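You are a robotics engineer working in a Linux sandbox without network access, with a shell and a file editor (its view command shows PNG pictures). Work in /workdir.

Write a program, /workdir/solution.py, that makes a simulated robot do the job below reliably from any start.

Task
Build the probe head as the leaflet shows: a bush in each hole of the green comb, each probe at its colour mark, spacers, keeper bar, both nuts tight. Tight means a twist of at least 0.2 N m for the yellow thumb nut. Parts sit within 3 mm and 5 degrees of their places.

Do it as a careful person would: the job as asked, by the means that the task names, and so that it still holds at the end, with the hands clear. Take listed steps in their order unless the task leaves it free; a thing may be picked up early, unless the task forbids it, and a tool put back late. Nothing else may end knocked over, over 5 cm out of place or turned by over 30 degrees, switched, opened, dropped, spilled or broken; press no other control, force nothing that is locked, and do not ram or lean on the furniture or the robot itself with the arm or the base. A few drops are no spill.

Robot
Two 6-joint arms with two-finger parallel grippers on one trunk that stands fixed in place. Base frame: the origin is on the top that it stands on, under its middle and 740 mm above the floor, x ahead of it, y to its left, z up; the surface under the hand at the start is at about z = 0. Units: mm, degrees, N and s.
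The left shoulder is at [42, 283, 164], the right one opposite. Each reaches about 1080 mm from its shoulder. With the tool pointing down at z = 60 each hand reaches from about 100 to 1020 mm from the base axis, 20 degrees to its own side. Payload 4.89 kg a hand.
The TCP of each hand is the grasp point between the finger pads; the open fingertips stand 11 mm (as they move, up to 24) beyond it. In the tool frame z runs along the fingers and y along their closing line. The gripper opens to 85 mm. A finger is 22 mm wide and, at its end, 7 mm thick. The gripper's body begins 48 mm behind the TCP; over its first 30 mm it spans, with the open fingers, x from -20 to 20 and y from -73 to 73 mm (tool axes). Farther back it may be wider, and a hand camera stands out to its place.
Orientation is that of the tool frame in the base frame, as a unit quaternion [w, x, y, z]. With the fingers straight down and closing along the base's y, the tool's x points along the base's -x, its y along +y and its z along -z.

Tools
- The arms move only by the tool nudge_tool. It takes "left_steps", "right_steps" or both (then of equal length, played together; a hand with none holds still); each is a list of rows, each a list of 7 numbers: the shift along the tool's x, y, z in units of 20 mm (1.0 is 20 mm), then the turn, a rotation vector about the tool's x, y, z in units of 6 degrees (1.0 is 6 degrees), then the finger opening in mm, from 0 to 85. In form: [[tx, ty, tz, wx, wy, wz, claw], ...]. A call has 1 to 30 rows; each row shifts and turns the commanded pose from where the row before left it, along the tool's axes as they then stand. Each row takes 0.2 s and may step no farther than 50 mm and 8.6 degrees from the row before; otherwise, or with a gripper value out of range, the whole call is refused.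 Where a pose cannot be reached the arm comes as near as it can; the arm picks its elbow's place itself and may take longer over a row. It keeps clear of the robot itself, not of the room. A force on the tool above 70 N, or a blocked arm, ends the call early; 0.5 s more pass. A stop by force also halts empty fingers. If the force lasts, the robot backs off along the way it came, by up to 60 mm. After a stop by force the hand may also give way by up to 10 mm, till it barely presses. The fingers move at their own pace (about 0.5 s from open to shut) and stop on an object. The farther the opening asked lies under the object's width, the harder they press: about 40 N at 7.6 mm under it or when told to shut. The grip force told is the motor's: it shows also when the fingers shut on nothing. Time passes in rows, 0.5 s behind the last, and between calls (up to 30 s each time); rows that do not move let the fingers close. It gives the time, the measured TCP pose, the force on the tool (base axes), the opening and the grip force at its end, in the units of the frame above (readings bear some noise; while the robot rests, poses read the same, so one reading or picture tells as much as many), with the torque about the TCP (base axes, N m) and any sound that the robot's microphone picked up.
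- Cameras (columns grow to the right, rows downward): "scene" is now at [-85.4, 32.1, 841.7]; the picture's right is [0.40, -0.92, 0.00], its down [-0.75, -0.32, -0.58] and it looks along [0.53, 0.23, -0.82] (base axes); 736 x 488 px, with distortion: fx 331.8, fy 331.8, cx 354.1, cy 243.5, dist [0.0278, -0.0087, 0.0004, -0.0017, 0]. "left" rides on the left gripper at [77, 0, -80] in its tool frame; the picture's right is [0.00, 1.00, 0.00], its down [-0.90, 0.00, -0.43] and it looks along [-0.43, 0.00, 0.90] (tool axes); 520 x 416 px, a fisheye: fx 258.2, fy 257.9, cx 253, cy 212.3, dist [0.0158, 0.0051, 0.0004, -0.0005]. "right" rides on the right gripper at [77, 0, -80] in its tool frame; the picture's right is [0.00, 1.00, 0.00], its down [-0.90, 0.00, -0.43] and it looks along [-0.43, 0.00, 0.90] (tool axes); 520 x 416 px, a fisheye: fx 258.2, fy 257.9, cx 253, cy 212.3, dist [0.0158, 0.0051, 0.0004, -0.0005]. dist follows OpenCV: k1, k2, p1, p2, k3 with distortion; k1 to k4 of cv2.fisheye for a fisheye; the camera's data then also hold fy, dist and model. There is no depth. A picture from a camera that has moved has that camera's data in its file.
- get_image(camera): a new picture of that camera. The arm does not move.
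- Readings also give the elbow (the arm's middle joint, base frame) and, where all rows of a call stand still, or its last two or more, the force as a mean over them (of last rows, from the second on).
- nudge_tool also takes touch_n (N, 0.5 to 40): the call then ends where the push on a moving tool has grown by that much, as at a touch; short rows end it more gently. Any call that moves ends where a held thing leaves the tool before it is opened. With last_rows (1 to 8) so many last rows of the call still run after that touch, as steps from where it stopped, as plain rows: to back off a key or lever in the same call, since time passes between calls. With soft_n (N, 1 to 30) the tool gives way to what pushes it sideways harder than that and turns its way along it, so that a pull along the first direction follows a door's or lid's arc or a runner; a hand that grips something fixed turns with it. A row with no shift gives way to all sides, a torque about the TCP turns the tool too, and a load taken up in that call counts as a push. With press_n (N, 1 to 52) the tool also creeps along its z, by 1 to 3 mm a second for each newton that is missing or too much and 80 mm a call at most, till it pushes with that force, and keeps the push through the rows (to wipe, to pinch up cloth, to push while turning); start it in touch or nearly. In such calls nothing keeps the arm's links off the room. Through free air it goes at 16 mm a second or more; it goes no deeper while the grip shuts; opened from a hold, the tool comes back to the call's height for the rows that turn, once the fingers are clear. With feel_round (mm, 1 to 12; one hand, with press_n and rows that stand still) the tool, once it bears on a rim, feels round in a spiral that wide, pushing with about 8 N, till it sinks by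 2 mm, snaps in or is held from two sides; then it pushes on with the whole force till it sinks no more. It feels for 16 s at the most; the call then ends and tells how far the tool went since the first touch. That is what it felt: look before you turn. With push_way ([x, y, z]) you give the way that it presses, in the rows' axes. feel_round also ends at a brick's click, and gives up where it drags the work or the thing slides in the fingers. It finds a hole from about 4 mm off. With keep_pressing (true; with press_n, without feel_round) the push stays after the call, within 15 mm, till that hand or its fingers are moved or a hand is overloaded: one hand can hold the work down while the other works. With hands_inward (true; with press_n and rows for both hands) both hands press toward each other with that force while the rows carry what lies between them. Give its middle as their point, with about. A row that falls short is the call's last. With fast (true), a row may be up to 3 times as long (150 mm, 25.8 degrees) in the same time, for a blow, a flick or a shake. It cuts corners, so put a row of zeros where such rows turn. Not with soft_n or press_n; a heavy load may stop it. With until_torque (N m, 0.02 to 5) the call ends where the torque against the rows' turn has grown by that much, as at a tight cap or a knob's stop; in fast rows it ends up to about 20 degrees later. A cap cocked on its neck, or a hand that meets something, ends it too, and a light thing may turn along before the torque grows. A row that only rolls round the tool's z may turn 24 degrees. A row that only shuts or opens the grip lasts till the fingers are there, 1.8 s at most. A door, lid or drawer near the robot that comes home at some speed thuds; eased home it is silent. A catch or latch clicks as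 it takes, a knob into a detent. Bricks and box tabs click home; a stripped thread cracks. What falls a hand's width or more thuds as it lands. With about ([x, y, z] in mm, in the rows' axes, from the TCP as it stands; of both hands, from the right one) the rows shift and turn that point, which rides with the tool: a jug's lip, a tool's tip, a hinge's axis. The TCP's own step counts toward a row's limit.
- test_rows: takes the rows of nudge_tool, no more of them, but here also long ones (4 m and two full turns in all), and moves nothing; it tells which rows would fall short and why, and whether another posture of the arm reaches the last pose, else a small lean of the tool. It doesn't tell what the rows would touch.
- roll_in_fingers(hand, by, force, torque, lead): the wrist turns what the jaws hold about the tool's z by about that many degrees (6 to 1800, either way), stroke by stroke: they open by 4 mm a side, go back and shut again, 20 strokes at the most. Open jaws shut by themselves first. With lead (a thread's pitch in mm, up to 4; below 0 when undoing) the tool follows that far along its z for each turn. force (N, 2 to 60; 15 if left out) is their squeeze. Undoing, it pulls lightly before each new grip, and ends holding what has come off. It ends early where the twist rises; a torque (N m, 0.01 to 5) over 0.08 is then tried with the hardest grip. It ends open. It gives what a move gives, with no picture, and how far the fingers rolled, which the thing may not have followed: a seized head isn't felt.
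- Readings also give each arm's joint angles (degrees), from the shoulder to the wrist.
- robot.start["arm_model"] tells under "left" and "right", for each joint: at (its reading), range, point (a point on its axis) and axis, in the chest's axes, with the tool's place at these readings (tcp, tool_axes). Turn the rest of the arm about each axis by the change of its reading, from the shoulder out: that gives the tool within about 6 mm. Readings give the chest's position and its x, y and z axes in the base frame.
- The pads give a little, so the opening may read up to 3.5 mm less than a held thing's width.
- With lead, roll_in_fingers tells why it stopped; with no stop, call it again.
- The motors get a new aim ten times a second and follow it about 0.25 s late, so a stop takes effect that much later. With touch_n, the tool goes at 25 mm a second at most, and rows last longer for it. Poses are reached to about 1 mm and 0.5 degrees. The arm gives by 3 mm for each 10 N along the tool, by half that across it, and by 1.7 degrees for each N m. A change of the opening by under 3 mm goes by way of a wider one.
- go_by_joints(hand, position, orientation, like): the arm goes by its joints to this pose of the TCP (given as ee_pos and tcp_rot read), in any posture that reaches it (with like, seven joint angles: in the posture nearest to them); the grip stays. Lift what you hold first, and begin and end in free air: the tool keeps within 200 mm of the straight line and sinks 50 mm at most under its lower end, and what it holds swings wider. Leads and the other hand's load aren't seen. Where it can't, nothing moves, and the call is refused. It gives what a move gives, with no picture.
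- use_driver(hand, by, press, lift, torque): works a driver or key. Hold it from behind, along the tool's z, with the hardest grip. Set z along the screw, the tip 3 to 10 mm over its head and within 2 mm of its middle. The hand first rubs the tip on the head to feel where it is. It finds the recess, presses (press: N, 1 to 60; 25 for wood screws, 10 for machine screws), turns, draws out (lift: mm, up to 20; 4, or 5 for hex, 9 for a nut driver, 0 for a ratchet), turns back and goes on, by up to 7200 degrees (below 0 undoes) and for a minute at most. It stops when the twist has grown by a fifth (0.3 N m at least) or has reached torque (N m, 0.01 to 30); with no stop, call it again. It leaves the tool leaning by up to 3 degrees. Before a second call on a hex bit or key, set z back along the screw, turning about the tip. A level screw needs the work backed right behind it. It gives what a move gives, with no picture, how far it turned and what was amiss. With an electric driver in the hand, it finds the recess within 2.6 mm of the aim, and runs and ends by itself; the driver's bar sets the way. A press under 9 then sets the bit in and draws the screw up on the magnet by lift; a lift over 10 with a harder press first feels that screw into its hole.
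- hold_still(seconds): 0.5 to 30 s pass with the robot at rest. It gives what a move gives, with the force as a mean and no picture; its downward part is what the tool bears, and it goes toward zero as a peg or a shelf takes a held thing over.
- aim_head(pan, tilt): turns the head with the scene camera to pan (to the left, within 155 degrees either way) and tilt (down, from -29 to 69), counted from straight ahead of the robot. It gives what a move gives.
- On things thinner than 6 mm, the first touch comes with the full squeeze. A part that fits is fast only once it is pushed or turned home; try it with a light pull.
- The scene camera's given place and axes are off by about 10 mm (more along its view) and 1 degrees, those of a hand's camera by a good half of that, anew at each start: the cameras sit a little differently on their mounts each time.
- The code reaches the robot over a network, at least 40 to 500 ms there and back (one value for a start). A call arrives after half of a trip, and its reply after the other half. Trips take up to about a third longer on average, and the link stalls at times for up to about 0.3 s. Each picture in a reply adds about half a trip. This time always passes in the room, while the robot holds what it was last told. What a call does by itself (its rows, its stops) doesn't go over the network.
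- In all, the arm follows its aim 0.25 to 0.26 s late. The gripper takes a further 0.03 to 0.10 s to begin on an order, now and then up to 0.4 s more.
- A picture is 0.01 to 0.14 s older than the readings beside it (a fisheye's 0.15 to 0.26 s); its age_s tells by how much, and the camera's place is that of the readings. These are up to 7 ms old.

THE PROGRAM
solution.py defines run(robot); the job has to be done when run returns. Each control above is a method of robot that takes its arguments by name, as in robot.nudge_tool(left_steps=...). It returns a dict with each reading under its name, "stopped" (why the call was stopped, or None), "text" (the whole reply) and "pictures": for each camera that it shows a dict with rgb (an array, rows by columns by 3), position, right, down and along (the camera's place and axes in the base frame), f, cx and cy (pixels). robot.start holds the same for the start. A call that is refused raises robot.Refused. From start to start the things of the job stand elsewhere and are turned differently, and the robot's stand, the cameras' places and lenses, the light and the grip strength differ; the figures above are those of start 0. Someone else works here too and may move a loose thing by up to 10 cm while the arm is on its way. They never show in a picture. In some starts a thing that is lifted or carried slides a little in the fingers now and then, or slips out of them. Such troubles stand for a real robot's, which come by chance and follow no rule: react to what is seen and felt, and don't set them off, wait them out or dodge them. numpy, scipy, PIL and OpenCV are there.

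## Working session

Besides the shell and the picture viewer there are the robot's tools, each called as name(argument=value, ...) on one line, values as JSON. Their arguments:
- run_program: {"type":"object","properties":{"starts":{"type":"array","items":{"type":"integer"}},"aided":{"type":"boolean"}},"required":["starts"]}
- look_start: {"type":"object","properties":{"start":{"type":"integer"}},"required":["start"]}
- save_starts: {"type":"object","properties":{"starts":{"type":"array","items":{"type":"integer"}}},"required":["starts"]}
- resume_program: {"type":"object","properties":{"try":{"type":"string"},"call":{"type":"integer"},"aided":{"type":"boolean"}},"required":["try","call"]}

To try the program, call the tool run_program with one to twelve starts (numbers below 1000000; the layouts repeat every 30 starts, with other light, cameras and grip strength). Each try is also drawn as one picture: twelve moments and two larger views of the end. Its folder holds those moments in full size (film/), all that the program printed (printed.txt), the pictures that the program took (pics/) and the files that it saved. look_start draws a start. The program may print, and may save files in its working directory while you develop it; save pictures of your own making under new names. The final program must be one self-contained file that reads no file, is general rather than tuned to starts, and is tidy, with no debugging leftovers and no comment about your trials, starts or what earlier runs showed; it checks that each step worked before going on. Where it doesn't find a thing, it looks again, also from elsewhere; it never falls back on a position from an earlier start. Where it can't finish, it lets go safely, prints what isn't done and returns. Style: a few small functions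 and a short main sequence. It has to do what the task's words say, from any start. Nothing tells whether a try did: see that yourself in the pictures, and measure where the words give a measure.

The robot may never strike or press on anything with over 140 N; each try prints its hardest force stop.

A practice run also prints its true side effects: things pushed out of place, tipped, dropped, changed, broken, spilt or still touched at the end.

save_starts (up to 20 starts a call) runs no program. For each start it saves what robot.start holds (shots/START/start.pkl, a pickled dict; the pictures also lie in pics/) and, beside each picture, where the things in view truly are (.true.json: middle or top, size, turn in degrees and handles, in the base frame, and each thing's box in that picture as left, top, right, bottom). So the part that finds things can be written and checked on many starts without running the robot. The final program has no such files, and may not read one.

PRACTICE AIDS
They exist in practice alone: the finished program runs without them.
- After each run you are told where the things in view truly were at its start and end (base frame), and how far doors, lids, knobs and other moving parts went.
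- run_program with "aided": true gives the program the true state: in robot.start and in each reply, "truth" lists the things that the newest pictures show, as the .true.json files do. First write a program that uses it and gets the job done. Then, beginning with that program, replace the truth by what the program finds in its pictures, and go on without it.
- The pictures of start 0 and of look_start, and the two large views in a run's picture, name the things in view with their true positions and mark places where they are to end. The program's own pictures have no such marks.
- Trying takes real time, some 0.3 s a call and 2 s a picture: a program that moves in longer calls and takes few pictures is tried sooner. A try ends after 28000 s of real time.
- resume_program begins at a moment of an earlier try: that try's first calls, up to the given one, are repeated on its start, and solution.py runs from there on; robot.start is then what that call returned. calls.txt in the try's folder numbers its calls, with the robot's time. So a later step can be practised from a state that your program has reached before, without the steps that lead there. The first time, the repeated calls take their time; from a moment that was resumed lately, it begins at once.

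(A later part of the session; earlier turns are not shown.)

```bash
cd /workdir; cat dev/p4_arm.py dev/p5_bench.py
```

```text
# ---------------------------------------------------------------- arms

TRAVEL_HEIGHT = 185


def route(*stops):
    """From each stop to the next: straight up, across, and straight down."""
    targets = []
    for start, end in itertools.pairwise(stops):
        height = max(TRAVEL_HEIGHT, start[2, 3], end[2, 3])
        targets += [raised(start, height - start[2, 3]), raised(end, height - end[2, 3]), end]
    return targets


class Arm:
    """Moves one hand from its measured pose along arcs round its own base."""

    def __init__(self, robot, name):
        self.robot, self.name, self.side = robot, name, 1 if name == "left" else -1
        self.base = np.array(robot.start["arm_model"][name]["point"][0][:2], float)
        self.mount, self.level, self.grey = np.eye(4), 0, None
        self.opening, self.held, self.parked = 85, None, False
        self.read(robot.start)

    def read(self, reply):
        w, x, y, z = reply[self.name + "_tcp_rot"]
        turn = Rotation.from_quat((x, y, z, w)).as_rotvec(degrees=True)
        self.pose = raised(frame(reply[self.name + "_ee_pos"], turn), self.level)
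        self.width = reply[self.name + "_grip_width"]
        if self.held and self.width < 3:
            name, self.held = self.held.kind.name, None
            raise Mishap(f"the {name} slipped out of the fingers")
        return reply

    def reach(self, point):
        return norm(point[..., :2] - self.base, axis=-1)

    def heading(self, point):
        """Direction of the arm's plane when its wrist is over this point."""
        return bearing(point[:2] - self.base) + self.side * np.degrees(np.arcsin(min(1, 134 / self.reach(point))))

    def wrist(self, tool):
        """The middles of the wrist's three housings, and the angle of the last joint."""
        centre = tool[:3, 3] - 242 * tool[:3, 2]
        across = np.append(along(self.heading(centre) + 90), 0)
        out = unit(np.cross(tool[:3, 2], across))
        knuckle = centre - 100 * out
        return np.array([centre, knuckle, knuckle + self.side * 127 * across]), bearing(-out @ tool[:3, :2])

    def shoulder(self, tool):
        return Thing(SHOULDER, flat(*self.base, self.heading(self.wrist(tool)[0][0]) - 90 * self.side))

    def effort(self, tool):
        """How awkward the pose is for the arm; infinite if it is plainly beyond it."""
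        housings, roll = self.wrist(tool)
        radius = self.reach(housings[0])
        if abs(roll) > 165 or not 225 < radius < 940:
            return np.inf
        return abs(attitude(tool)[1]) + abs(roll) / 10 + max(0, 270 - radius, radius - 860) / 3

    def path(self, targets, pace=45):
        """Poses, one for each row, that lead through the targets without winding the wrist past its stop."""
        def polar(tool):
            yaw, pitch = attitude(tool)
            heading = self.heading(self.wrist(tool)[0][0])
            return np.array([self.reach(tool[:3, 3]), bearing(tool[:2, 3] - self.base), tool[2, 3],
                             heading + wrap(yaw - heading), pitch])

        poses = [self.pose]
        for a, b in itertools.pairwise(map(polar, [self.pose, *targets])):
            length = norm(((b - a)[0], np.radians((b - a)[1]) * max(a[0], b[0]), (b - a)[2]))
            count = int(max(length / pace, norm((b - a)[3:]) / 7.5)) + 1
            for radius, angle, z, yaw, pitch in np.linspace(a, b, count + 1)[1:]:
                poses.append(tool_pose((*(self.base + radius * along(angle)), z), yaw, pitch))
        return poses

    def rows(self, poses):
        steps = [inv(a) @ b for a, b in itertools.pairwise(poses)]
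        return [np.r_[s[:3, 3] / 20, Rotation.from_matrix(s[:3, :3]).as_rotvec(degrees=True) / 6,
                      self.opening].tolist() for s in steps]

    def rest(self, count):
        return [[0, 0, 0, 0, 0, 0, self.opening]] * count

    def can_follow(self, poses):
        poses = [poses[i] for i in np.unique(np.linspace(0, len(poses) - 1, 31).round().astype(int))]
        return "fall short" not in self.robot.test_rows(**{self.name + "_steps": self.rows(poses)})["text"]

    def play(self, rows, **options):
        """Runs the rows; tells whether they all ran in full."""
        self.parked = False
        for index in range(0, len(rows), 30):
            reply = self.read(self.robot.nudge_tool(**{self.name + "_steps": rows[index:index + 30]}, **options))
            if reply["stopped"] or "out of reach" in reply["text"]:
                return False
        return True

    def move(self, *targets, pace=45):
        if not self.play(self.rows(self.path(targets, pace)) + self.rest(2)):
            raise Mishap(f"the {self.name} hand was stopped on its way")

    def feel(self, target, pace, force=4):
        """Moves gently; tells whether it got there without a touch."""
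        return self.play(self.rows(self.path([target], pace)) + self.rest(1), touch_n=force)

    def grip(self, opening):
        self.opening = float(opening)
        self.held = None if opening else self.held
        self.play(self.rest(1))

    def look(self):
        view = View(self.robot.get_image(camera=self.name)["pictures"][self.name], self)
        self.pose = view.tool
        return view

# ---------------------------------------------------------------- the bench, and ways to hold its parts

SIDES = {"left": ((150, 130), (540, 780)), "right": ((50, -480), (490, 150))}
MIDDLE = ((0, -100), (520, 480))
ROOM = 13


def inside(point, area):
    return (point[:2] > area[0]).all() and (point[:2] < area[1]).all()


def camera_over(arm, point, height, turn=0):
    """Tool poses that put the camera straight over the point."""
    heading = arm.heading(point) + turn
    tools = [tool_pose((*point[:2], height), heading + yaw, pitch) @ frame(-CAMERA[:3, 3])
             for yaw in (0, 40, -40, 80, -80) for pitch in (-7, -30)]
    return sorted(tools, key=lambda tool: arm.effort(tool) + abs(wrap(attitude(tool)[0] - heading)) / 3)


def pinch(pitch, depth):
    """The point of the pads (tool frame) that is depth above the fingers' lowest corner and well inside them."""
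    sin, cos = abs(np.sin(np.radians(pitch))), np.cos(np.radians(pitch))
    inward = min(11, depth / (2 * sin + 1e-9))
    return np.array([np.sign(pitch) * (11 - inward), 0, fingertip(0) - (depth - inward * sin) / cos])


class Grasp:
    """A way to hold a part: the fingers close level on a point of it, which lies at the pinch of the pads."""

    def __init__(self, part, point, width, yaw, pitch, pinch):
        self.part, self.width, self.offset = part, width, abs(point[0])
        self.tool = tool_pose((part.pose @ (*point, 1))[:3], yaw, pitch) @ frame(-pinch)

    def follow(self, part):
        self.part, self.tool = part, part.pose @ inv(self.part.pose) @ self.tool

    def held(self, tool):
        """The part in the tool frame, once the fingers have closed on it at this pose."""
        local = inv(tool) @ self.part.pose
        pose = frame(local[:3, 3] * (1, 0, 1), (0, bearing((local[2, 2], local[0, 2])), 0))
        return Thing(self.part.kind.shape, pose, self.part.kind)


def grasps(part):
    kind, axis, pitches = part.kind, part.pose[:3, 2], range(-60, 41, 10)
    if kind is BAR:
        return [Grasp(part, (x, 0, kind.grip), kind.width, bearing(part.pose[:, 0]) + turn, pitch, pinch(pitch, 4.5))
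                for x in (0, -36, 36, -72, 72) for turn in (0, 180) for pitch in pitches]
    yaws = [yaw for yaw in bearing(axis) + np.arange(0, 360, 15) if abs(axis[:2] @ along(yaw + 90)) < 0.1]
    if axis[2] < -0.7 and kind.shank:
        return [Grasp(part, (0, 0, 9), kind.foot_width, yaw, pitch, pinch(pitch - 90, 6)) for yaw in yaws for pitch in (30, 40)]
    ends = [part] if kind.shank or axis[2] > 0.7 else [part, part.at(part.pose @ frame((0, 0, kind.length), (0, 180, 0)))]
    depth = min(7, kind.grip - kind.shank - 2 if axis[2] > 0.7 else kind.width / 2 - 3)
    return [Grasp(end, (0, 0, kind.grip), kind.width, yaw, pitch, pinch(pitch, depth))
            for end in ends for yaw in yaws for pitch in pitches]


class Bench:
    """What has been seen on the bench."""

    def __init__(self):
        self.comb, self.racks, self.parts = None, {}, []

    @property
    def things(self):
        return [thing for thing in (self.comb, *self.racks.values(), *self.parts) if thing]

    def is_clear(self, arm, tool, opening, held=None):
        """Whether hand, wrist and shoulder keep off everything at this pose."""
        hand, housings = apply(raised(tool, 2), hand_skin(round(opening))), arm.wrist(tool)[0]
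        if hand[:, 2].min() < 3.4 or housings[:, 2].min() < 70:
            return False
        low = hand[hand[:, 2] < 110]
        for thing in self.things:
            points = hand if thing.shape is PROBE_RACK else low
            if thing.gap(points).min(initial=99) < 3.4 or thing.gap(housings).min() < 62:
                return False
        shoulder, studs = arm.shoulder(tool), self.comb and apply(self.comb.pose, np.array([(x, 0, 160) for x in STUDS]))
        if self.comb and shoulder.gap(studs).min() < min(10, arm.shoulder(arm.pose).gap(studs).min() - 2):
            return False
        return not held or shoulder.gap(apply(tool, held.skin(20))).min() > 10

    def is_open(self, arm, *stops, held=None):
        """Whether the arm can go from stop to stop."""
        poses = arm.path(route(arm.pose, *stops))
        clear = (self.is_clear(arm, pose, 85, held) for pose in poses[::2] if pose[2, 3] > TRAVEL_HEIGHT - 30)
        return all(itertools.dropwhile(lambda is_clear: not is_clear, clear)) and arm.can_follow(poses)

    def reachable(self, arm, tools):
        """The first of the poses that the arm can go to, or None."""
        return first(tools, lambda tool: arm.effort(tool) < np.inf and self.is_clear(arm, tool, 85) and self.is_open(arm, tool))

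    def placings(self, arm, held, goal, opening, seating):
        """Clear tool poses that bring the held part to the goal, turned any way round, best first."""
        goal = min(goal, goal @ flat(0, 0, 180), key=lambda pose: (pose @ inv(held.pose))[2, 2])
        turns = (0, 180) if held.kind is BAR else range(0, 360, 15)
        tools = [(frame(goal[:3, 3]) @ flat(0, 0, turn) @ frame(-goal[:3, 3]) @ goal @ inv(held.pose), turn) for turn in turns]
        low, high = (-70, 45) if not seating else (-3, 3) if held.kind is NUT else (-70, 25)
        for tool, turn in sorted(tools, key=lambda way: arm.effort(way[0]) + 40 * seating * abs(along(way[1])[1])):
            if tool[2, 2] < 0 and low < attitude(tool)[1] < high and arm.effort(tool) < np.inf:
                short = goal[2, 3] + held.kind.shank + 2 - apply(tool, hand_skin(round(opening)))[:, 2].min()
                if self.is_clear(arm, raised(tool, seating * np.clip(short, 0, 14)), opening, held):
                    yield tool

    def plan(self, arm, part, goals, seating):
        """The easiest grasp by which the arm can take the part to one of the goals, and that goal; or None."""
        tests = 0
        for grasp in sorted(grasps(part), key=lambda grasp: arm.effort(grasp.tool) + 0.7 * grasp.offset):
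            held, opening = grasp.held(grasp.tool), grasp.width + ROOM
            if tests > 30 or arm.effort(grasp.tool) == np.inf:
                return None
            if self.is_clear(arm, grasp.tool, opening):
                ways = ((goal, tool) for goal in goals
                        for tool in itertools.islice(self.placings(arm, held, goal, opening, seating), 2))
                for goal, tool in itertools.islice(ways, 3):
                    tests += 1
                    if self.is_open(arm, grasp.tool, tool, held=held):
                        return grasp, goal

    def free_places(self, arm, part):
        """Poses on the open bench in which to put the part down for a better grip: upright ones, then lying ones."""
        spots = np.array([(x, y, 4) for x in range(110, 470, 20) for y in range(-400, 720, 20)], float)
        room = np.min([thing.gap(spots) for thing in self.things if thing is not part], axis=0) - part.kind.length / 2
        merit = np.where((room > 20) & (np.abs(arm.reach(spots) - 470) < 170),
                         3 * room.clip(None, 80) - norm(spots - part.middle, axis=1), -np.inf)
        spots = [spots[i] for i in np.argsort(-merit)[:18:3] if merit[i] > -np.inf]
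        ways = part.kind.standing(0)[:1] + part.kind.lying(0)[:1] if part.kind is not BAR else [part.at(np.eye(4))]
        return [[flat(*spot[:2]) @ way.pose for spot in spots] for way in ways]

    def suits(self, pose, left, right, slack=0):
        """Whether both arms can work on a comb at this pose."""
        line = apply(pose, np.array([(x, 0, 0) for x in STUDS + HOLES]))
        return min(left.reach(line[:2]).min() - 250, left.reach(line[2:]).min() - 275, line[:, 0].min() - 90,
                   right.reach(line).min() - 280, 870 - right.reach(line).max()) > -slack

    def comb_places(self, left, right):
        """Poses that suit both arms and that the comb can be carried to, nearest first."""
        skin, start = COMB.skin(15), self.comb.pose
        moves = np.array(list(itertools.product(range(-160, 161, 10), range(-160, 161, 10), range(-60, 61, 10))))

        def moved(move):
            return flat(*move[:2]) @ start @ flat(0, 0, move[2])

        def gap(pose, things):
            return min((thing.gap(apply(pose, skin)).min() for thing in things), default=99)

        for elbow_room in (35, 15):
            for move in moves[np.argsort(norm(moves[:, :2], axis=1) + 1.5 * np.abs(moves[:, 2]))]:
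                if (self.suits(moved(move), left, right, -5) and gap(moved(move), self.racks.values()) > 12
                        and gap(moved(move), self.parts) > elbow_room
                        and all(gap(raised(moved(move * share), 12), self.things[1:]) > 3 for share in (0.25, 0.5, 0.75))):
                    yield moved(move)
```

```bash
cd /workdir; cat dev/p6_job.py dev/tail.py dev/build.sh dev/off.py dev/pr.sh dev/ed.py
```

```text
# ---------------------------------------------------------------- the job

class Job:
    """The steps of the work; one arm works at a time while the other is parked."""

    def __init__(self, robot):
        self.robot, self.bench = robot, Bench()
        self.left, self.right = Arm(robot, "left"), Arm(robot, "right")
        self.arm, self.built, self.origin, self.has_surveyed = self.right, [], None, []

    def go(self, tool):
        self.arm.move(*route(self.arm.pose, tool))

    def view_from(self, tools):
        """A picture from the first of the poses that can be reached, in a list; none if there is no such pose."""
        tool = self.bench.reachable(self.arm, tools)
        if tool is None:
            return []
        if not self.arm.held and self.arm.opening < 85:
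            self.arm.move(route(self.arm.pose, self.arm.pose)[0])
            self.arm.opening = 85
        self.go(tool)
        view = self.arm.look()
        return [view.mask(self.arm.held.at(view.tool @ self.arm.held.pose)) if self.arm.held else view]

    def parking(self, arm):
        places = ((560, 152), (430, 110), (400, 65)) if arm is self.left else ((360, 3), (330, 10))
        points = [arm.base + radius * along(angle) for radius, angle in places]
        return self.bench.reachable(arm, [tool_pose((*point, 310), arm.heading(point)) for point in points])

    def park(self, arm):
        if not arm.parked:
            tool = self.parking(arm)
            if tool is None:
                raise Mishap(f"the {arm.name} arm cannot get out of the way")
            arm.move(*route(arm.pose, tool))
            arm.parked = True

    def use(self, arm):
        """Parks the other arm, and measures this one's camera against the comb if that is still to do."""
        self.park(self.left if arm is self.right else self.right)
        self.arm, views = arm, []
        for spread in (0, 20, -20) if arm.grey is None else ():
            x, y = self.bench.comb.pose[:2, 3]
            for turn, pitch in ((-70, 0), (-25, 15), (0, -35), (30, -10), (70, 0)):
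                yaw = arm.heading(np.array([x, y])) + turn + spread
                views += self.view_from(tool_pose((x, y, 165), yaw + more, pitch * share)
                                        for share in (1, 0.5, -1) for more in (0, 25, -25))
            comb = calibrate(arm, self.bench.comb, views)
            if comb:
                arm.grey = np.median(np.vstack([view.image[view.open == 1] for view in views]), axis=0)
                self.bench.comb, self.comb_views = comb, views
                return
            self.find_comb(views[-5:])
        if arm.grey is None:
            raise GiveUp(f"the {arm.name} camera cannot make out the comb")

    def find_comb(self, views):
        """Brings the comb's pose up to date from the views; tells whether they show it."""
        old = self.bench.comb
        comb = follow(old, views, LEVEL, 5) if old and views else None
        if views and not (comb and comb.score > 0.45):
            comb = find_flat(Thing(old.shape if old else COMB, np.eye(4)), views, MIDDLE)
            if comb and old and comb.pose[:, 0] @ old.pose[:, 0] < 0:
                comb = fit(comb.at(comb.pose @ flat(0, 0, 180)), views, LEVEL)
        self.bench.comb = comb or old
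        return bool(comb)

    def overview(self):
        """First, rough sight of the comb and the probe rack, and the choice of the arm that starts."""
        bench = self.bench
        for x, y, yaw in ((330, 20, 100), (320, -140, 20), (300, 80, 60), (260, -20, 130), (250, -220, 40), (340, -60, -30)):
            views = self.view_from(tool_pose((x, y, z), yaw, 10) for z in (280, 240))
            if views and not bench.comb:
                self.find_comb(views)
            if views and not bench.racks and (rack := find_flat(Thing(PROBE_RACK, np.eye(4)), views, SIDES["right"])):
                bench.racks[PROBE_RACK] = rack
            if bench.comb and bench.racks:
                break
        if not bench.comb:
            raise GiveUp("the comb is nowhere to be seen")
        self.park(self.right)
        over_comb = tool_pose((*bench.comb.pose[:2, 3], 165), self.left.heading(bench.comb.pose[:3, 3]))
        self.use(self.left if bench.is_open(self.left, over_comb) or self.parking(self.left) is None else self.right)

    def read_marks(self):
        """The probe that the colour mark of each hole asks for, the red ones first."""
        comb = self.bench.comb
        for pose in (comb.pose, comb.pose @ flat(0, 0, 180)):
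            red = [colour(apply(pose, border(x, MARK_Y, COMB_TOP, 4, 2.5)[:, :3]), self.comb_views)[0] > 0.25 for x in HOLES]
            if sum(red) == 3:
                self.bench.comb = fit(comb.at(pose), self.comb_views, LEVEL)
                return [(RED_PROBE if is_red else BLACK_PROBE, x) for is_red, x in sorted(zip(red, HOLES), key=lambda m: not m[0])]
        raise GiveUp("the colour marks cannot be read")

    def survey(self, area, round=0):
        """Looks an area over and notes all that is in it; later rounds look from other sides and on top of things too."""
        bench, views = self.bench, []
        corner, size = np.array(area[0]), np.subtract(area[1], area[0])
        columns, rows = ((np.arange(count) + 0.5) / count for count in np.ceil(size / (200, 175)))
        for index, row in enumerate(rows[::self.arm.side]):
            for column in columns[::1 if index % 2 else -1]:
                views += self.view_from(camera_over(self.arm, corner + size * (column, row), 285, (0, 50, -50)[round % 3]))
        if not views:
            return
        self.find_comb(views)
        for shape, side in zip(RACKED, SIDES.values()):
            rack = find_flat(Thing(shape, np.eye(4)), views, side)
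            if rack and (shape not in bench.racks or inside(rack.middle, area)):
                bench.racks[shape] = rack
        seated = [kind.seated(rack.pose @ flat(x, y, 0, shape.solids[0, 3] - kind.shank))
                  for shape, rack in bench.racks.items() for kind in RACKED[shape] for x, y in SOCKETS]
        seated += [kind.seated(bench.comb.pose @ flat(x, 0, 0, kind.seat)) for kind in ROUND_KINDS
                   for x in (HOLES if kind.shank else STUDS) if all((kind.seat, x) != (k.seat, at) for k, at in self.built)]
        bars = [] if (BAR, 0) in self.built else [find_flat(Thing(BAR.shape, flat(0, 0, 0, z), BAR), views, area) for z in (18, 0)]
        bars = sorted(filter(None, bars), key=lambda bar: -bar.score)[:1]
        parts = find_parts(Survey(views, *area), seated, [bench.comb, *bench.racks.values(), *bars],
                           (0, 8, 16, 38, 56) if round else (0, 8))
        bench.parts = [part for part in bench.parts if not inside(part.middle, area)] + [
            part for part in bars + parts if inside(part.middle, area)]

    def make_room(self):
        """Carries the comb a little way if it stands too near an arm's base to be worked on."""
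        bench, arm = self.bench, self.arm
        for attempt in range(5):
            if bench.suits(bench.comb.pose, self.left, self.right, 8):
                return
            self.survey((bench.comb.pose[:2, 3] - (170, 260), bench.comb.pose[:2, 3] + (230, 260)), attempt)
            start = bench.comb.pose
            tools = sorted((tool_pose((*start[:2, 3], 64), bearing(start[:, 0]) + turn, pitch) for turn in (0, 180)
                            for pitch in (0, -15, -30)), key=arm.effort)
            ways = ((tool, goal @ inv(start) @ tool) for goal in bench.comb_places(self.left, self.right) for tool in tools)
            way = first(ways, lambda way: bench.is_clear(arm, way[0], 66) and bench.is_open(arm, *way), 60)
            if way:
                self.carry_comb(*way)

    def carry_comb(self, tool, goal):
        arm, comb = self.arm, self.bench.comb
        arm.opening = 66
        self.go(raised(tool, 50))
        if not self.find_comb([arm.look()]) or norm((self.bench.comb.pose - comb.pose)[:3, 3]) > 5:
            return
        if arm.feel(tool, 5, 6):
            arm.grip(0)
            if 40 < arm.width < 47:
                lifted = arm.play(arm.rows(arm.path([raised(tool, 14)], 4)))
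                if lifted and arm.play(arm.rows(arm.path([raised(goal, 14)], 10))):
                    arm.feel(raised(goal, -4), 2, 15)
                self.bench.comb = comb.at(flat(*arm.pose[:2, 3], bearing((arm.pose @ inv(tool) @ comb.pose)[:, 0])))
            arm.grip(66)
        arm.move(raised(arm.pose, 100))
        self.find_comb([arm.look()])

    def look_closely(self, part, views):
        """The part as the views show it now; a mishap if it is not there."""
        axes, turns = flat(0, 0, bearing(part.pose[:3, 2])), (0,) if abs(part.pose[2, 2]) > 0.7 else range(-15, 16, 5)
        give = (3, 3, 0.3, 0, 0, 0) if part.is_upright else (3, 3, 1, 0, 2, 8)
        if part.kind is BAR:
            give, turns = (3, 3, 1, 0, 0, 3), (-2, 0, 2)
        seen = follow(part, views, give, 7, turns, axes)
        if seen.score < 0.3 or part.kind.tints and not has_its_colour(seen, views):
            raise Mishap(f"the {part.kind.name} is not where it was seen")
        return seen

    def pick(self, grasp):
        arm = self.arm
        arm.opening = grasp.width + ROOM
        self.go(raised(grasp.tool, 40))
        views = [arm.look()]
        grasp.follow(self.look_closely(grasp.part, views))
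        arm.move(raised(grasp.tool, 30))
        if not arm.feel(grasp.tool, 5):
            raise Mishap(f"the fingers met something beside the {grasp.part.kind.name}")
        grasp.follow(self.look_closely(grasp.part, views + [arm.look()]))
        if norm((grasp.tool - arm.pose)[:3, 3]) > 0.6:
            arm.feel(grasp.tool, 2)
        held, self.origin = grasp.held(arm.pose), grasp.part.pose
        arm.grip(0)
        if not -4 < arm.width - grasp.width < 1.5:
            arm.grip(grasp.width + ROOM)
            raise Mishap(f"the fingers did not close on the {held.kind.name}")
        arm.held = held
        arm.move(raised(arm.pose, held.kind.shank + 10), pace=12)

    def look_at_held(self):
        """Brings the held part's pose in the fingers up to date; gives the view."""
        arm = self.arm
        view = arm.look()
        held = arm.held.at(view.tool @ arm.held.pose)
        give = (1, 1, 0.3, 0.1, 0.5 if held.kind is BAR else 0, 1)
        held = follow(held, [view], give, 10, range(-15, 16, 5), view.tool @ frame(turn=(90, 0, 0)))
        arm.held = held.at(inv(view.tool) @ held.pose, held.score)
        return view.mask(held)

    def put_down(self, goal):
        arm, opening = self.arm, self.arm.width + ROOM
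        tool = first(self.bench.placings(arm, arm.held, goal, opening, False), lambda tool: self.bench.is_open(arm, tool), 8)
        if tool is None:
            raise Mishap(f"there is no way to put the {arm.held.kind.name} down")
        goal, part = tool @ arm.held.pose, arm.held
        self.go(raised(tool, 15 + part.kind.shank))
        self.look_at_held()
        arm.feel(raised(goal @ inv(arm.held.pose), 4), 5) and arm.feel(raised(arm.pose, -8), 1, 2)
        arm.grip(opening)
        arm.move(raised(arm.pose, 30), pace=10)
        self.bench.parts.insert(0, part.at(goal))

    def fetch(self, kind, seat):
        """Takes a part up in a grip that will do for its seat; where there is none, puts it down better instead."""
        bench, arm = self.bench, self.arm
        part = min((part for part in bench.parts if part.kind is kind), default=None,
                   key=lambda part: (norm((part.pose - seat)[:3, 3]) > 45, -(part.score or 1)))
        if part is None:
            raise Mishap(f"no {kind.name} is in sight")
        if not part.is_upright:
            views = self.view_from(camera_over(arm, part.middle, 200))
            part.pose = self.look_closely(part, views).pose if views else part.pose
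        direct = bench.plan(arm, part, [seat], True)
        plan = direct or first((bench.plan(arm, part, goals, False) for goals in bench.free_places(arm, part)), bool)
        if not plan:
            raise Mishap(f"the {arm.name} hand cannot get at the {part.kind.name}")
        bench.parts.remove(part)
        self.pick(plan[0])
        if not direct:
            self.put_down(plan[1])

    def aim(self, seat, height):
        """Steers the held part's foot to the height over its seat (in the comb's frame) by sight."""
        arm = self.arm
        for _ in range(5):
            if not self.find_comb([self.look_at_held()]):
                raise Mishap("the comb is not where it was seen")
            tool = raised(self.bench.comb.pose @ seat, height - seat[2, 3]) @ inv(arm.held.pose)
            error = apply(tool, arm.held.skin(20)) - apply(arm.pose, arm.held.skin(20))
            if norm(error[:, :2], axis=1).max() < 0.3 and abs(error[:, 2].mean()) < 1.5:
                return
            if norm((tool - arm.pose)[:2, 3]) > 4:
                arm.move(raised(tool, 12))
            arm.feel(tool, 4)

    def insert(self, x):
        """Brings the held part into or onto its seat."""
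        bench, arm, kind = self.bench, self.arm, self.arm.held.kind
        ways = bench.placings(arm, arm.held, bench.comb.pose @ flat(x, 0, 0, kind.seat), arm.width + ROOM, True)
        tool = first(ways, lambda tool: bench.is_open(arm, tool, held=arm.held), 8)
        if tool is None:
            raise Mishap(f"the {kind.name} cannot be brought to its seat as it is held")
        seat = flat(x, 0, bearing((inv(bench.comb.pose) @ tool @ arm.held.pose)[:, 0]), kind.seat)
        self.go(raised(tool, kind.mouth - kind.seat + 15))
        self.aim(seat, kind.mouth + 3)

        def foot():
            return (arm.pose @ arm.held.pose)[2, 3]

        entered = arm.feel(raised(arm.pose, kind.mouth - 6 - foot()), 1.5, 3)
        if kind is NUT:
            return self.tighten()
        if not entered:
            arm.play(arm.rest(5), press_n=7, feel_round=3, push_way=(-arm.pose[2, :3]).tolist())
        if foot() > kind.mouth - 3:
            arm.move(raised(arm.pose, 10))
            raise Mishap(f"the {kind.name} did not go in")
        arm.feel(raised(arm.pose, kind.seat + 0.3 - foot()), 4, 5)
        arm.grip(arm.width + ROOM)

    def tighten(self):
        arm = self.arm
        arm.held = None
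        for _ in range(4):
            reply = arm.read(self.robot.roll_in_fingers(hand=arm.name, by=1800, lead=1.25, torque=0.35))
            if "twist" in reply["text"]:
                break
        arm.grip(NUT.width + ROOM)

    def height_over_seat(self, kind, x, views):
        """How far above its seat a part of this kind shows; None if there is none."""
        part = kind.seated(self.bench.comb.pose @ flat(x, 0, 0, kind.seat))
        heights = np.arange(-2, kind.mouth - kind.seat + 2, 0.5)
        best = part.at(raised(part.pose, heights[score(part, views, heights[:, None] * (0, 0, 1)).argmax()]))
        best = fit(best, views, (0.5, 0.5, 1, 0, 0, 0), (2, 2))
        if best.score > 0.3 and (kind is BAR or has_its_colour(best, views)):
            return best.pose[2, 3] - kind.seat

    def check(self, kind, x):
        """Draws the hand back and tells whether the part is home; one that stands proud is noted as loose."""
        self.arm.move(raised(self.arm.pose, 35), pace=12)
        views = [self.arm.look()]
        self.find_comb(views)
        height = self.height_over_seat(kind, x, views)
        if height is None:
            raise Mishap(f"the {kind.name} does not show at its seat")
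        if height > 2:
            self.bench.parts.insert(0, kind.seated(self.bench.comb.pose @ flat(x, 0, 0, kind.seat + height)))
        return height <= 2

    def add(self, kind, x):
        """Fits one part of this kind at the place x along the comb, looking afresh after each mishap."""
        bench, troubles, surveyed = self.bench, 0, 0
        arms = (self.left, self.right) if kind in (BUSH, BAR) else (self.right, self.left)
        for _ in range(12):
            try:
                if self.arm.held and troubles % 2 == 0:
                    self.put_down(self.origin)
                if not self.arm.held:
                    self.use(arms[troubles % 4 == 2])
                side = SIDES[self.arm.name]
                if surveyed < troubles:
                    self.survey((np.min([side[0], MIDDLE[0]], 0), np.max([side[1], MIDDLE[1]], 0)), troubles - 1)
                    surveyed = troubles
                elif self.arm not in self.has_surveyed:
                    self.survey(side)
                    self.has_surveyed.append(self.arm)
                if not self.arm.held:
                    self.fetch(kind, bench.comb.pose @ flat(x, 0, 0, kind.seat))
                if self.arm.held:
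                    self.insert(x)
                    if self.check(kind, x):
                        self.built.append((kind, x))
                        bench.comb.shape = bench.comb.shape.plus(kind.head, x, kind.seat)
                        return
            except Mishap as mishap:
                print(f"Trying again: {mishap}.")
                troubles += 1
        raise GiveUp(f"the {kind.name} could not be fitted")

    def leave(self):
        for arm in (self.arm, self.left, self.right):
            self.park(arm)


def run(robot):
    job = Job(robot)
    try:
        job.overview()
        probes = job.read_marks()
        job.make_room()
        for kind, x in [*((BUSH, x) for x in HOLES), *probes, *((SPACER, x) for x in STUDS), (BAR, 0), *((NUT, x) for x in STUDS)]:
            job.add(kind, x)
        print("The probe head is built.")
    except (GiveUp, Mishap, robot.Refused) as trouble:
        print(f"Not done: {trouble}.")
    job.leave()


# ================================================================ development wrapper
import pickle as _pickle, time as _time, traceback as _tb
np.set_printoptions(precision=1, suppress=True, linewidth=200)
_LOG = []; TAG = []; SPY = [None]; _EV = []
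class _Spy:
    def __init__(s, robot):
        s._r = robot; s.start = robot.start; s.Refused = robot.Refused; s.n = 0; s.t = 0
        _LOG.append(('start', {}, s.strip(robot.start)))
    def strip(s, rep):
        out = dict(rep)
        if out.get('pictures'):
            out['pictures'] = {k: {**v, 'rgb': cv2.imencode('.png', v['rgb'])[1]} for k, v in out['pictures'].items()}
        return out
    def __getattr__(s, name):
        def call(**kw):
            rep = getattr(s._r, name)(**kw); s.n += 1; s.t = rep.get('time', s.t)
            _LOG.append((name, dict(kw, tag='/'.join(TAG)), s.strip(rep)))
            known = ('time', 'left_', 'right_', 'chest', 'head pan', 'left joints', 'right joints')
            more = ' | '.join(l for l in rep['text'].split('\n') if not l.startswith(known))
            a = kw.get('hand') or ('left' if 'left_steps' in kw else 'right')
            if name == 'test_rows' and 'fall short' in more: print('   #%d test %s: %s' % (s.n, TAG[-1:], more[:150]))
            if name not in ('get_image', 'test_rows') and (more or norm(rep[a + '_force']) > 5):
                more = more.replace("the force on the tool changed by as much as was asked; the commanded pose now lies on the row's line, as far along as the tool got", 'TOUCH')
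                print('   #%d %.0fs' % (s.n, s.t), TAG[-1:], name[:5], 'z %.1f' % rep[a + '_ee_pos'][2], np.array(rep[a + '_force']), more[:400])
            return rep
        return call
def dbg(*a): print('#%d %.0fs' % (SPY[0].n, SPY[0].t), *a)
def _p(t):
    if t is None: return 'None'
    return '%s%s t%.0f s%.2f' % (t.kind.name + ' ' if t.kind else '', t.pose[:3, 3], np.degrees(np.arccos(np.clip(t.pose[2, 2], -1, 1))), t.score)
def _t(T): return '%s yaw %.0f p %.1f' % (T[:3, 3], wrap(attitude(T)[0]), attitude(T)[1])
def _h(h): return 'held %s r %s s%.2f' % (h.pose[:3, 3], Rotation.from_matrix(inv(frame(turn=(0, 180, 0)))[:3, :3] @ h.pose[:3, :3]).as_rotvec(degrees=True), h.score)
def _state(job):
    b = job.bench; d = lambda t: t and (t.kind.name if t.kind else None, t.pose.copy(), t.score)
    return dict(comb=d(b.comb), parts=[d(p) for p in b.parts], racks={'probe' if k is PROBE_RACK else 'bush': d(v) for k, v in b.racks.items()},
                built=[(k.name, x) for k, x in job.built], arm=job.arm.name,
                arms={a.name: (a.mount, a.level, a.grey, d(a.held), a.opening, a.parked) for a in (job.left, job.right)})
def _trace(name, before=None, after=None):
    f = getattr(Job, name)
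    def g(self, *a, **k):
        TAG.append(name); t = _time.process_time(); _EV.append((SPY[0].n, name, 'in', _state(self)))
        try:
            if before: dbg(name, before(self, *a, **k))
            r = f(self, *a, **k)
            if after: dbg(name, after(self, r, *a, **k), '(%.0f cpu)' % (_time.process_time() - t) if _time.process_time() - t > 5 else '')
            return r
        finally: TAG.pop(); _EV.append((SPY[0].n, name, 'out', _state(self)))
    setattr(Job, name, g)
_trace('overview', None, lambda s, r: (s.arm.name, _p(s.bench.comb), round(bearing(s.bench.comb.pose[:, 0])), _p(s.bench.racks.get(PROBE_RACK))))
_trace('use'); _trace('park')
_trace('survey', None, lambda s, r, *a: ' '.join('%s%s%d(%d,%d)' % (p.kind.name[:2], '' if p.is_upright else 'T%d_' % np.degrees(np.arccos(p.pose[2, 2])), 100 * p.score, *p.middle[:2]) for p in s.bench.parts))
_trace('carry_comb', lambda s, a, b: (_t(a), _t(b)), lambda s, r, *a: (_p(s.bench.comb), round(bearing(s.bench.comb.pose[:, 0]))))
_trace('add', lambda s, k, x: '=========== %s %d' % (k.name, x))
_trace('look_closely', None, lambda s, r, p, v: 'd %s s%.2f' % ((r.pose - p.pose)[:3, 3], r.score))
_trace('pick', lambda s, g: (s.arm.name, _p(g.part), _t(g.tool)), lambda s, r, g: (_h(s.arm.held), s.arm.width))
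_trace('look_at_held', None, lambda s, r: _h(s.arm.held))
_trace('aim', None, lambda s, r, *a: (_t(s.arm.pose), _p(s.bench.comb)))
_trace('put_down', lambda s, g: g[:3, 3]); _trace('insert'); _trace('tighten'); _trace('fetch'); _trace('check')
_trace('height_over_seat', None, lambda s, r, *a: r and round(r, 1))
_run = run
def run(robot):
    SPY[0] = _Spy(robot); t = _time.process_time()
    try: _run(SPY[0])
    except Exception: print(_tb.format_exc())
    finally:
        _pickle.dump(_LOG, open('log.pkl', 'wb')); _pickle.dump(_EV, open('events.pkl', 'wb'))
        dbg('cpu %.0f' % (_time.process_time() - t)); print('.' * 1500)
#!/bin/bash
cd /workdir/dev; cat p[0-9]_*.py $@ > ../solution.py; python -m pyflakes ../solution.py 2>/dev/null; python -c "exec(open('../solution.py').read())"; wc -l ../solution.py
import pickle,time,sys,glob
for f in sorted(glob.glob('/workdir/dev/p[0-9]_*.py')): exec(compile(open(f).read(),f,'exec'))
np.set_printoptions(precision=2,suppress=True,linewidth=200)
def load(run):
    log=pickle.load(open(f'/workdir/runs/{run}/log.pkl','rb'))
    class R: start=log[0][2]
    arms={n:Arm(R,n) for n in('left','right')}; views=[]
    for i,(name,kw,rep) in enumerate(log):
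        if 'left_ee_pos' in rep:
            for a in arms.values(): a.read(rep)
        if name=='get_image':
            a=arms[kw['camera']]; p=dict(rep['pictures'][a.name]); p['rgb']=cv2.imdecode(p['rgb'],1)
            v=View(p,a); v.tag=kw['tag']; v.truth=rep.get('truth'); v.rgb=p['rgb']; v.n=i; v.width=a.width; views.append(v)
    return arms,views,log
def draw(v,things=(),sc=2,box=None,mask=False,dots=True):
    im=cv2.resize(v.rgb[...,::-1],None,fx=sc,fy=sc,interpolation=cv2.INTER_CUBIC)
    if mask: im[cv2.resize(v.open,None,fx=sc,fy=sc)<0.5,2]=160
    for t in things:
        for u in v.project(v.outline(t)[0]): cv2.circle(im,tuple(np.clip(np.round((u+.5)*sc-.5),-9999,9999).astype(int)),1 if sc>2.5 else 0,(255,0,255),-1)
    if box is not None:
        c=((v.project(np.array([box[0]],float))[0]+.5)*sc).astype(int); h=int(box[1]*sc); im=cv2.getRectSubPix(im,(2*h,2*h),(float(c[0]),float(c[1])))
    return im[::-1,::-1].copy()
def mont(ims,cols,out='/tmp/a.png',labels=None):
    ims=list(ims)
    for im,l in zip(ims,labels or []): cv2.putText(im,str(l),(3,12),0,0.42,(0,255,255),1)
    while len(ims)%cols: ims.append(np.zeros_like(ims[0]))
    cv2.imwrite(out,np.vstack([np.hstack(ims[i:i+cols]) for i in range(0,len(ims),cols)]))
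def loadc(s,run='007'):
    arms,views,log=load(f'{run}_start{s}'); M=pickle.load(open('/workdir/dev/mounts.pkl','rb'))
    for n in arms:
        if (s,n) in M: arms[n].mount,arms[n].level=M[s,n]
    for v in views: v.mask()
    for a in arms.values():
        vs=[v for v in views if v.tag=='calib' and v.arm is a]
        if vs: a.grey=np.median(np.vstack([v.image[v.open==1] for v in vs]),axis=0)
    return arms,views,log
def tcomb(truth):
    tr=[t for t in truth if 'comb' in t['name']]
    return Thing(COMB,flat(*tr[0]['centre'][:2],tr[0]['yaw'])) if tr else None

SH={"bush":BUSH,"red contact":RED_PROBE,"black contact":BLACK_PROBE,"spacer":SPACER,"nut":NUT}
def tparts(truth):
    out=[]
    for t in truth:
        k=[k for k in SH if k in t['name'] and 'comb' not in t['name'] and 'board' not in t['name']]
        if k: out.append((SH[k[0]],np.array(t['centre'],float),t['yaw'],t['tilt'],t['name']))
    return out
def at(kind,mid,yaw=0,tilt=0):
    sh=kind.shape; return Thing(sh,flat(mid[0],mid[1],yaw,mid[2])@frame(turn=(0,tilt,0))@frame((0,0,-sh.solids[:,3].max()/2)),kind)
def ortho(vs,z,x0,x1,y0,y1,sc=1.0,grid=50,origin=(0,0)):
    X,Y=np.meshgrid(np.arange(x1,x0,-1/sc),np.arange(y1,y0,-1/sc),indexing='ij'); P=np.dstack([X+origin[0],Y+origin[1],X*0+z]); tot=0;W=1e-9
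    for v in vs:
        uv=v.project(P).astype(np.float32); w=(cv2.remap(v.open,uv,None,1)*unit(v.pose[:3,3]-P)[...,2].clip(0)**4)[...,None]
        tot=tot+cv2.remap(v.rgb[...,::-1].copy(),uv,None,cv2.INTER_CUBIC)*w; W=W+w
    im=(tot/W).astype(np.uint8)
    for x in range(int(np.ceil(x0/grid))*grid,int(x1),grid):
        r=int((x1-x)*sc); im[r:r+1,::4]=(0,255,255); cv2.putText(im,str(x),(0,r),0,0.4,(0,255,255))
    for y in range(int(np.ceil(y0/grid))*grid,int(y1),grid):
        r=int((y1-y)*sc); im[::4,r:r+1]=(0,255,255); cv2.putText(im,str(y),(r,10),0,0.4,(0,255,255))
    return im
KINDS={k.name:k for k in (*ROUND_KINDS,BAR)}
class Run:
    def __init__(s,run):
        s.log=pickle.load(open(f'/workdir/runs/{run}/log.pkl','rb')); s.ev=pickle.load(open(f'/workdir/runs/{run}/events.pkl','rb'))
        class R: start=s.log[0][2]
        s.R=R; s.pics=[i for i,l in enumerate(s.log) if l[0]=='get_image']
    def state(s,n,before=False):
        if before: return [e for e in s.ev if e[0]<n][-1][3]
        return next((e for e in s.ev if e[0]>=n),s.ev[-1])[3]
    def view(s,n):
        name,kw,rep=s.log[n]; a=Arm(s.R,kw['camera']); a.mount,a.level,a.grey=s.ev[-1][3]['arms'][a.name][:3]
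        a.read(next(l[2] for l in s.log[n::-1] if 'left_ee_pos' in l[2]))
        p=dict(rep['pictures'][a.name]); p['rgb']=cv2.imdecode(p['rgb'],1); v=View(p,a); v.rgb=p['rgb']; v.n=n; v.tag=kw['tag']; v.truth=rep.get('truth'); v.width=a.width
        return v
    def comb(s,n):
        st=s.state(n); sh=COMB
        for k,x in s.state(n,True)['built']: sh=sh.plus(KINDS[k].head,x,KINDS[k].seat)
        return Thing(sh,st['comb'][1])
    def held(s,v,before=False):
        h=s.state(v.n,before)['arms'][v.arm.name][3]
        return h and Thing(KINDS[h[0]].shape,v.tool@h[1],KINDS[h[0]])
    def tagged(s,end,a=0,b=1e9): return [n for n in s.pics if s.log[n][1]['tag'].endswith(end) and a<=n<=b]
#!/bin/bash
# pr.sh run pattern
grep -v '^ *$' $1/printed.txt | grep -v '^\.\.\.\.' | sed -e 's/  */ /g' -e 's/np.float64//g' -e 's/ hand would fall short: row[ ,0-9]*//' | cut -c1-${2:-170}
def rep(f,a,b,n=1):
    f='/workdir/dev/'+f; s=open(f).read(); assert s.count(a)>=1,(f,a); assert n!=1 or s.count(a)==1,(f,a,s.count(a)); open(f,'w').write(s.replace(a,b))
def between(f,a,b,new):
    f='/workdir/dev/'+f; s=open(f).read(); i=s.index(a); j=s.index(b,i) if b else len(s); open(f,'w').write(s[:i]+new+s[j:])
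```

```bash
cd /workdir; cat /tmp/o.py 2>/dev/null | head -60; ls runs/008_start7 | head -20; ls runs/008_start7/pics | wc -l; tail -5 runs/008_start7/calls.txt; dev/pr.sh runs/008_start7 | grep -v "test \[" | head -90
```

```text
exec(open('/workdir/dev/off.py').read())
r=Run('008_start7')
S={'bush':[], 'probe':[], 'spacer':[], 'nut':[]}
for s in (0,5,6,16,1):
    arms,views,log=loadc(s)
    for k,kind in (('bush',BUSH),('probe',RED_PROBE),('spacer',SPACER),('nut',NUT)):
        vs=[v for v in views if v.tag==k]
        for a,b in zip(vs[::2],vs[1::2]):
            if norm(a.tool[:2,3]-b.tool[:2,3])>3: continue
            P=a.tool[:3,3]
            gs=[g.at(flat(*P[:2])@g.pose) for f in ((0,8) if k!='probe' else ()) for g in kind.standing(f)[:1]]+([kind.seated(flat(*P[:2],0,10))] if k in('bush','probe') else [])
            g=fit(search(gs,[a,b],4,1),[a,b],(3,3,0,0,0,0))
            if g.score>.42: S[k].append((g,[a,b]))
print({k:len(v) for k,v in S.items()})
def mk(k,p,head):
    if k=='bush': so=[rod(0,0,0,p[3],p[0]),rod(0,0,p[3],p[4],p[1])]; dr=[ring(0,0,p[4],p[2])]
    if k=='probe': so=[rod(0,0,0,p[3],4),rod(0,0,p[3],p[4],p[0]),rod(0,0,p[4],p[5],p[1]),rod(0,0,p[5],p[6],p[2])]; dr=[]
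    if k=='spacer': so=[rod(0,0,p[2],p[3],p[0])]; dr=[ring(0,0,p[3],p[1])]
    if k=='nut': so=[rod(0,0,0,p[2],8),rod(0,0,p[2],p[3],p[0])]; dr=[ring(0,0,p[3],p[1])]
    return Shape(so[head:],dr)
for k,p in (('bush',[8,12,5,28,38]),('probe',[8.5,4,2.5,44,58,76.5,80]),('spacer',[9,4.6,0,24]),('nut',[13.8,4.2,4,16])):
    p=np.array(p,float); data=S[k][:8]
    def ev(p): return np.mean([score(Thing(mk(k,p,g.shape is not g.kind.shape),g.pose),vs)[0] for g,vs in data])
    for it in range(2):
        data=[(g.at(fit(Thing(mk(k,p,g.shape is not g.kind.shape),g.pose),vs,(1,1,0,0,0,0),(2,2)).pose),vs) for g,vs in data]
        for i in range(len(p)):
            d=np.array([-1,-.6,-.3,0,.3,.6,1])*(1 if p[i]>15 or (k in('nut','spacer') and i==2) else .5)*(1.5 if it==0 else 1); e=[ev(p+np.eye(len(p))[i]*x) for x in d]; q=np.polyfit(d,e,2)
            p[i]+=np.clip(-q[1]/2/q[0],d[0],d[-1]) if q[0]<0 else d[np.argmax(e)]
        print(k,p,'%.3f'%ev(p))
vs=[r.view(n) for n in r.tagged('overview/use')]; c=fit(r.comb(22),vs,LEVEL)
def plan(vs,pose,z,x0,x1,y0,y1,sc=5):
    Y,X=np.meshgrid(np.arange(y1,y0,-1/sc),np.arange(x0,x1,1/sc),indexing='ij'); P=apply(pose,np.dstack([X,Y,X*0+z]).reshape(-1,3)).reshape(*X.shape,3); out=[]
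    for v in vs:
        im=cv2.remap(v.rgb[...,::-1].copy(),v.project(P).astype(np.float32),None,cv2.INTER_CUBIC)
        for x in range(int(np.ceil(x0/10))*10,int(x1),10): im[::5,int((x-x0)*sc)]=(0,255,255); cv2.putText(im,str(x),(int((x-x0)*sc),10),0,0.35,(0,255,255))
        for y in range(int(np.ceil(y0/10))*10,int(y1),10): im[int((y1-y)*sc)-1,::5]=(0,255,255); cv2.putText(im,str(y),(0,int((y1-y)*sc)),0,0.35,(0,255,255))
        out.append(im)
    return out
v=r.view(427); c2=fit(r.comb(427),[v.mask(r.held(v,True))],LEVEL); w=r.view(549); c3=fit(r.comb(549),[w.mask(r.held(w,True))],LEVEL); u=r.view(68)
mont(plan([v],c2.pose,16,-160,-100,-60,60)+plan([w],c3.pose,16,-160,-100,-60,60)+plan([u],fit(r.comb(69),[u],LEVEL).pose,16,-160,-100,-60,60)+plan(vs[:2],c.pose,16,-160,-100,-60,60),5)
calls.txt
events.pkl
film
film.png
log.pkl
pics
printed.txt
solution.py
640
1156 1770.0 s test_rows
1157 1770.3 s test_rows
1158 1770.5 s test_rows
1159 1770.9 s test_rows
1160 1775.0 s nudge_tool
#21 31s overview ('left', '[286.4 77. -0. ] t0 s0.77', -2, '[ 402.2 -166. 0. ] t0 s0.61') (9 cpu)
#21 31s add =========== bush -90
#45 63s survey ke84(298,455) bu73(368,415) bu71(427,475) bu71(368,475) bu64(399,296) bu63(489,325) bu54(483,400) buT97_38(302,323) spT11_33(295,401) spT11_33(295,472) spT
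#46 63s pick ('left', 'bush [368. 415.7 10.7] t0 s0.73', '[368. 415.7 64.7] yaw 30 p 0.0')
#48 96s look_closely d [-0.3 0.3 0.1] s0.81 
#51 100s look_closely d [-0.2 -0. 0.2] s0.87 
#54 104s pick ('held [ 0.5 0. 54.3] r [ 0. -0.1 0. ] s0.00', 23.3) 
#57 108s look_at_held held [ 0.7 0.4 54.5] r [ 0. 1.2 -0. ] s0.58 
#59 111s look_at_held held [ 0.5 0.5 54.8] r [ 0. 1.2 -0. ] s0.59 
#61 112s look_at_held held [ 0.6 0.5 54.6] r [0. 1. 0.] s0.58 
#63 114s look_at_held held [ 0.4 0.5 54.8] r [0. 1.1 0. ] s0.57 
#63 114s aim ('[196.3 80.2 113.5] yaw -2 p 0.9', '[286.8 77.3 -0. ] t0 s0.75') 
 #65 119s ['insert'] nudge z 81.7 [-0.4 -0.8 0. ] stopped in row 7 (left hand): TOUCH
#68 122s height_over_seat 0.1 
#68 122s add =========== bush -54
#69 122s pick ('left', 'bush [427.9 475.5 10.8] t0 s0.72', '[427.9 475.5 64.8] yaw 31 p 0.0')
#71 126s look_closely d [-0.4 0.2 0.1] s0.78 
#74 130s look_closely d [-0.2 0.2 0.3] s0.83 
#77 135s pick ('held [-0.4 0. 54.3] r [0. 0.1 0. ] s0.00', 23.1) 
#80 140s look_at_held held [-0.5 0.5 54.7] r [ 0. 1.2 -0. ] s0.60 
#82 142s look_at_held held [-0.8 0.5 55.1] r [0. 1. 0.] s0.60 
#82 142s aim ('[230.4 78.9 113.1] yaw -2 p 1.1', '[286.1 77.1 0. ] t0 s0.68') 
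 #83 144s ['insert'] nudge z 107.5 [-1.5 -2. -0.6] stopped in row 5 (left hand): TOUCH
 #84 151s ['insert'] nudge z 82.0 [-0.3 1.1 0.5] the left tool went since the first touch: [-0.1, -1.3, 0.0] | stopped in row 5 (left hand): it sank and bears again, or i
#88 155s height_over_seat 0.8 
#88 155s add =========== bush -18
#89 155s pick ('left', 'bush [368. 475.7 10.6] t0 s0.72', '[368. 475.7 64.6] yaw 30 p 0.0')
#91 160s look_closely d [-0.4 0.3 0.1] s0.80 
#94 164s look_closely d [-0.3 -0. 0.4] s0.88 
#97 169s pick ('held [-0.6 0. 54.2] r [ 0. -0.3 0. ] s0.00', 23.3) 
#100 173s look_at_held held [-0.4 0.4 55.3] r [-0. 1. -0.] s0.61 
#102 175s look_at_held held [-0.8 0.4 55.6] r [-0. 0.8 -0. ] s0.62 
#104 177s look_at_held held [-0.7 0.5 55.5] r [-0. 0.8 -0. ] s0.62 
#106 178s look_at_held held [-0.9 0.4 55.7] r [-0. 0.7 -0. ] s0.62 
#108 180s look_at_held held [-0.6 0.4 55.5] r [-0. 0.7 -0. ] s0.61 
#109 181s aim ('[267. 76.7 114.2] yaw -2 p 0.7', '[286.5 76.8 0. ] t0 s0.73') 
#114 189s height_over_seat 0.5 
#114 189s add =========== bush 18
#115 189s pick ('left', 'bush [399.7 296.6 0.8] t0 s0.65', '[399.7 296.6 54.8] yaw 8 p 0.0')
#117 193s look_closely d [-0.3 0.5 0.2] s0.65 
#120 197s look_closely d [ 0.1 0. -0. ] s0.63 
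#123 202s pick ('held [ 0.2 0. 54.2] r [ 0. -0.3 0. ] s0.00', 23.3) 
#126 205s look_at_held held [ 0.2 0.5 54.6] r [ 0. 1.1 -0. ] s0.59 
#128 207s look_at_held held [-0. 0.5 54.9] r [ 0. 1.2 -0. ] s0.63 
#130 208s look_at_held held [-0.4 0.5 55.1] r [0.1 0.8 0. ] s0.62 
#130 208s aim ('[302.4 75.9 113.4] yaw -2 p 1.0', '[285.8 77.1 0. ] t0 s0.74') 
#135 216s height_over_seat 1.0 
#135 216s add =========== bush 54
#136 216s pick ('left', 'bush [489.8 325.4 0.9] t0 s0.64', '[489.8 325.4 54.9] yaw 9 p 0.0')
#138 220s look_closely d [-0.2 0.5 0.1] s0.70 
#141 224s look_closely d [-0.1 0.1 -0.1] s0.64 
#144 229s pick ('held [ 0.2 0. 54.5] r [ 0. -0. 0.] s0.00', 23.5) 
#147 232s look_at_held held [-0.1 0.2 55.4] r [-0.1 1.6 -0. ] s0.63 
#149 234s look_at_held held [-0.4 0.2 55.5] r [-0.1 1.3 -0. ] s0.65 
#151 236s look_at_held held [-0.3 0.1 55.6] r [-0.1 1.5 -0. ] s0.66 
#153 238s look_at_held held [-0.7 0.1 56. ] r [-0.2 1.4 -0. ] s0.66 
#155 239s look_at_held held [-0.4 0.1 55.8] r [-0.2 1.5 -0. ] s0.65 
#156 241s aim ('[338.1 74.9 115.4] yaw -2 p 1.8', '[285.9 77.3 0. ] t0 s0.77') 
#161 248s height_over_seat 1.0 
#161 248s add =========== bush 90
#162 248s pick ('left', 'bush [483.9 400.4 0.9] t0 s0.54', '[483.9 400.4 54.9] yaw 10 p 0.0')
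#164 252s look_closely d [-0.4 0.5 -0. ] s0.56 
#167 256s look_closely d [0.1 0.1 0.1] s0.56 
#170 261s pick ('held [-0.1 0. 54. ] r [0. 0.2 0. ] s0.00', 24.2) 
#173 265s look_at_held held [ 0.2 0.5 54.4] r [0. 1.7 0. ] s0.56 
#175 267s look_at_held held [-0.2 0.4 54.8] r [0. 1.5 0. ] s0.60 
#177 269s look_at_held held [-0.6 0.4 55.1] r [0.1 1.2 0. ] s0.62 
#179 270s look_at_held held [-0.7 0.4 55.4] r [0.1 1.5 0. ] s0.60 
#181 272s look_at_held held [-0.7 0.4 55.4] r [0.1 1.5 0. ] s0.61 
#181 272s aim ('[373.2 73.8 114.4] yaw -2 p 1.5', '[285.6 77.4 0. ] t0 s0.75') 
 #182 274s ['insert'] nudge z 105.7 [ 0.5 0.4 -0.9] stopped in row 7 (left hand): TOUCH
 #183 285s ['insert'] nudge z 81.8 [ 1. -1.2 -0.3] the left tool went since the first touch: [0.0, -0.2, -0.1] | stopped in row 5 (left hand): it sank and bears again, or
#187 289s height_over_seat 1.5 
#187 289s add =========== red probe -90
#238 364s survey ke84(298,455) buT97_38(302,323) spT11_33(295,401) spT11_33(295,472) spT12_33(295,436) spT88_32(269,309) spT78_32(511,132) spT11_32(295,545) spT10_32(295,
#239 364s pick ('right', 'red probe [ 368.4 -164.8 10.2] t0 s0.48', '[ 368.4 -164.8 80.2] yaw 20 p 0.0')
#241 397s look_closely d [ 0.7 -0.3 -0.1] s0.48 
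#244 401s look_closely d [ 0.1 0.1 -0.4] s0.51 
#246 405s pick ('held [ 0. 0. 70.3] r [ 0. -0.1 0. ] s0.00', 17.0) 
#249 408s look_at_held held [ 3.9 -0.3 77.4] r [0.1 9.9 0. ] s0.43 
#252 412s look_at_held held [ 7.2 -0.2 77.8] r [ 0.1 14.8 -0. ] s0.33 
#254 414s look_at_held held [-1.3 -0.4 72.5] r [ 0.1 -0.1 0. ] s0.38 
#257 417s look_at_held held [-0.5 -0.7 78.2] r [0.2 5.5 0. ] s0.41 
#260 420s look_at_held held [ 1.4 -0.5 81.2] r [0.2 9.6 0. ] s0.42 
#262 424s aim ('[185.3 81. 149.6] yaw -2 p 9.5', '[286.8 76.4 0. ] t0 s0.64') 
 #264 428s ['insert'] nudge z 123.3 [-1. 0.5 2. ] stopped in row 7 (right hand): TOUCH
#267 431s height_over_seat 0.5 
#267 431s add =========== red probe -18
#268 431s pick ('right', 'red probe [ 368.6 -104.8 9.7] t0 s0.48', '[ 368.6 -104.8 79.7] yaw 22 p 0.0')
#270 435s look_closely d [-0.1 -0.1 -0.2] s0.53 
```

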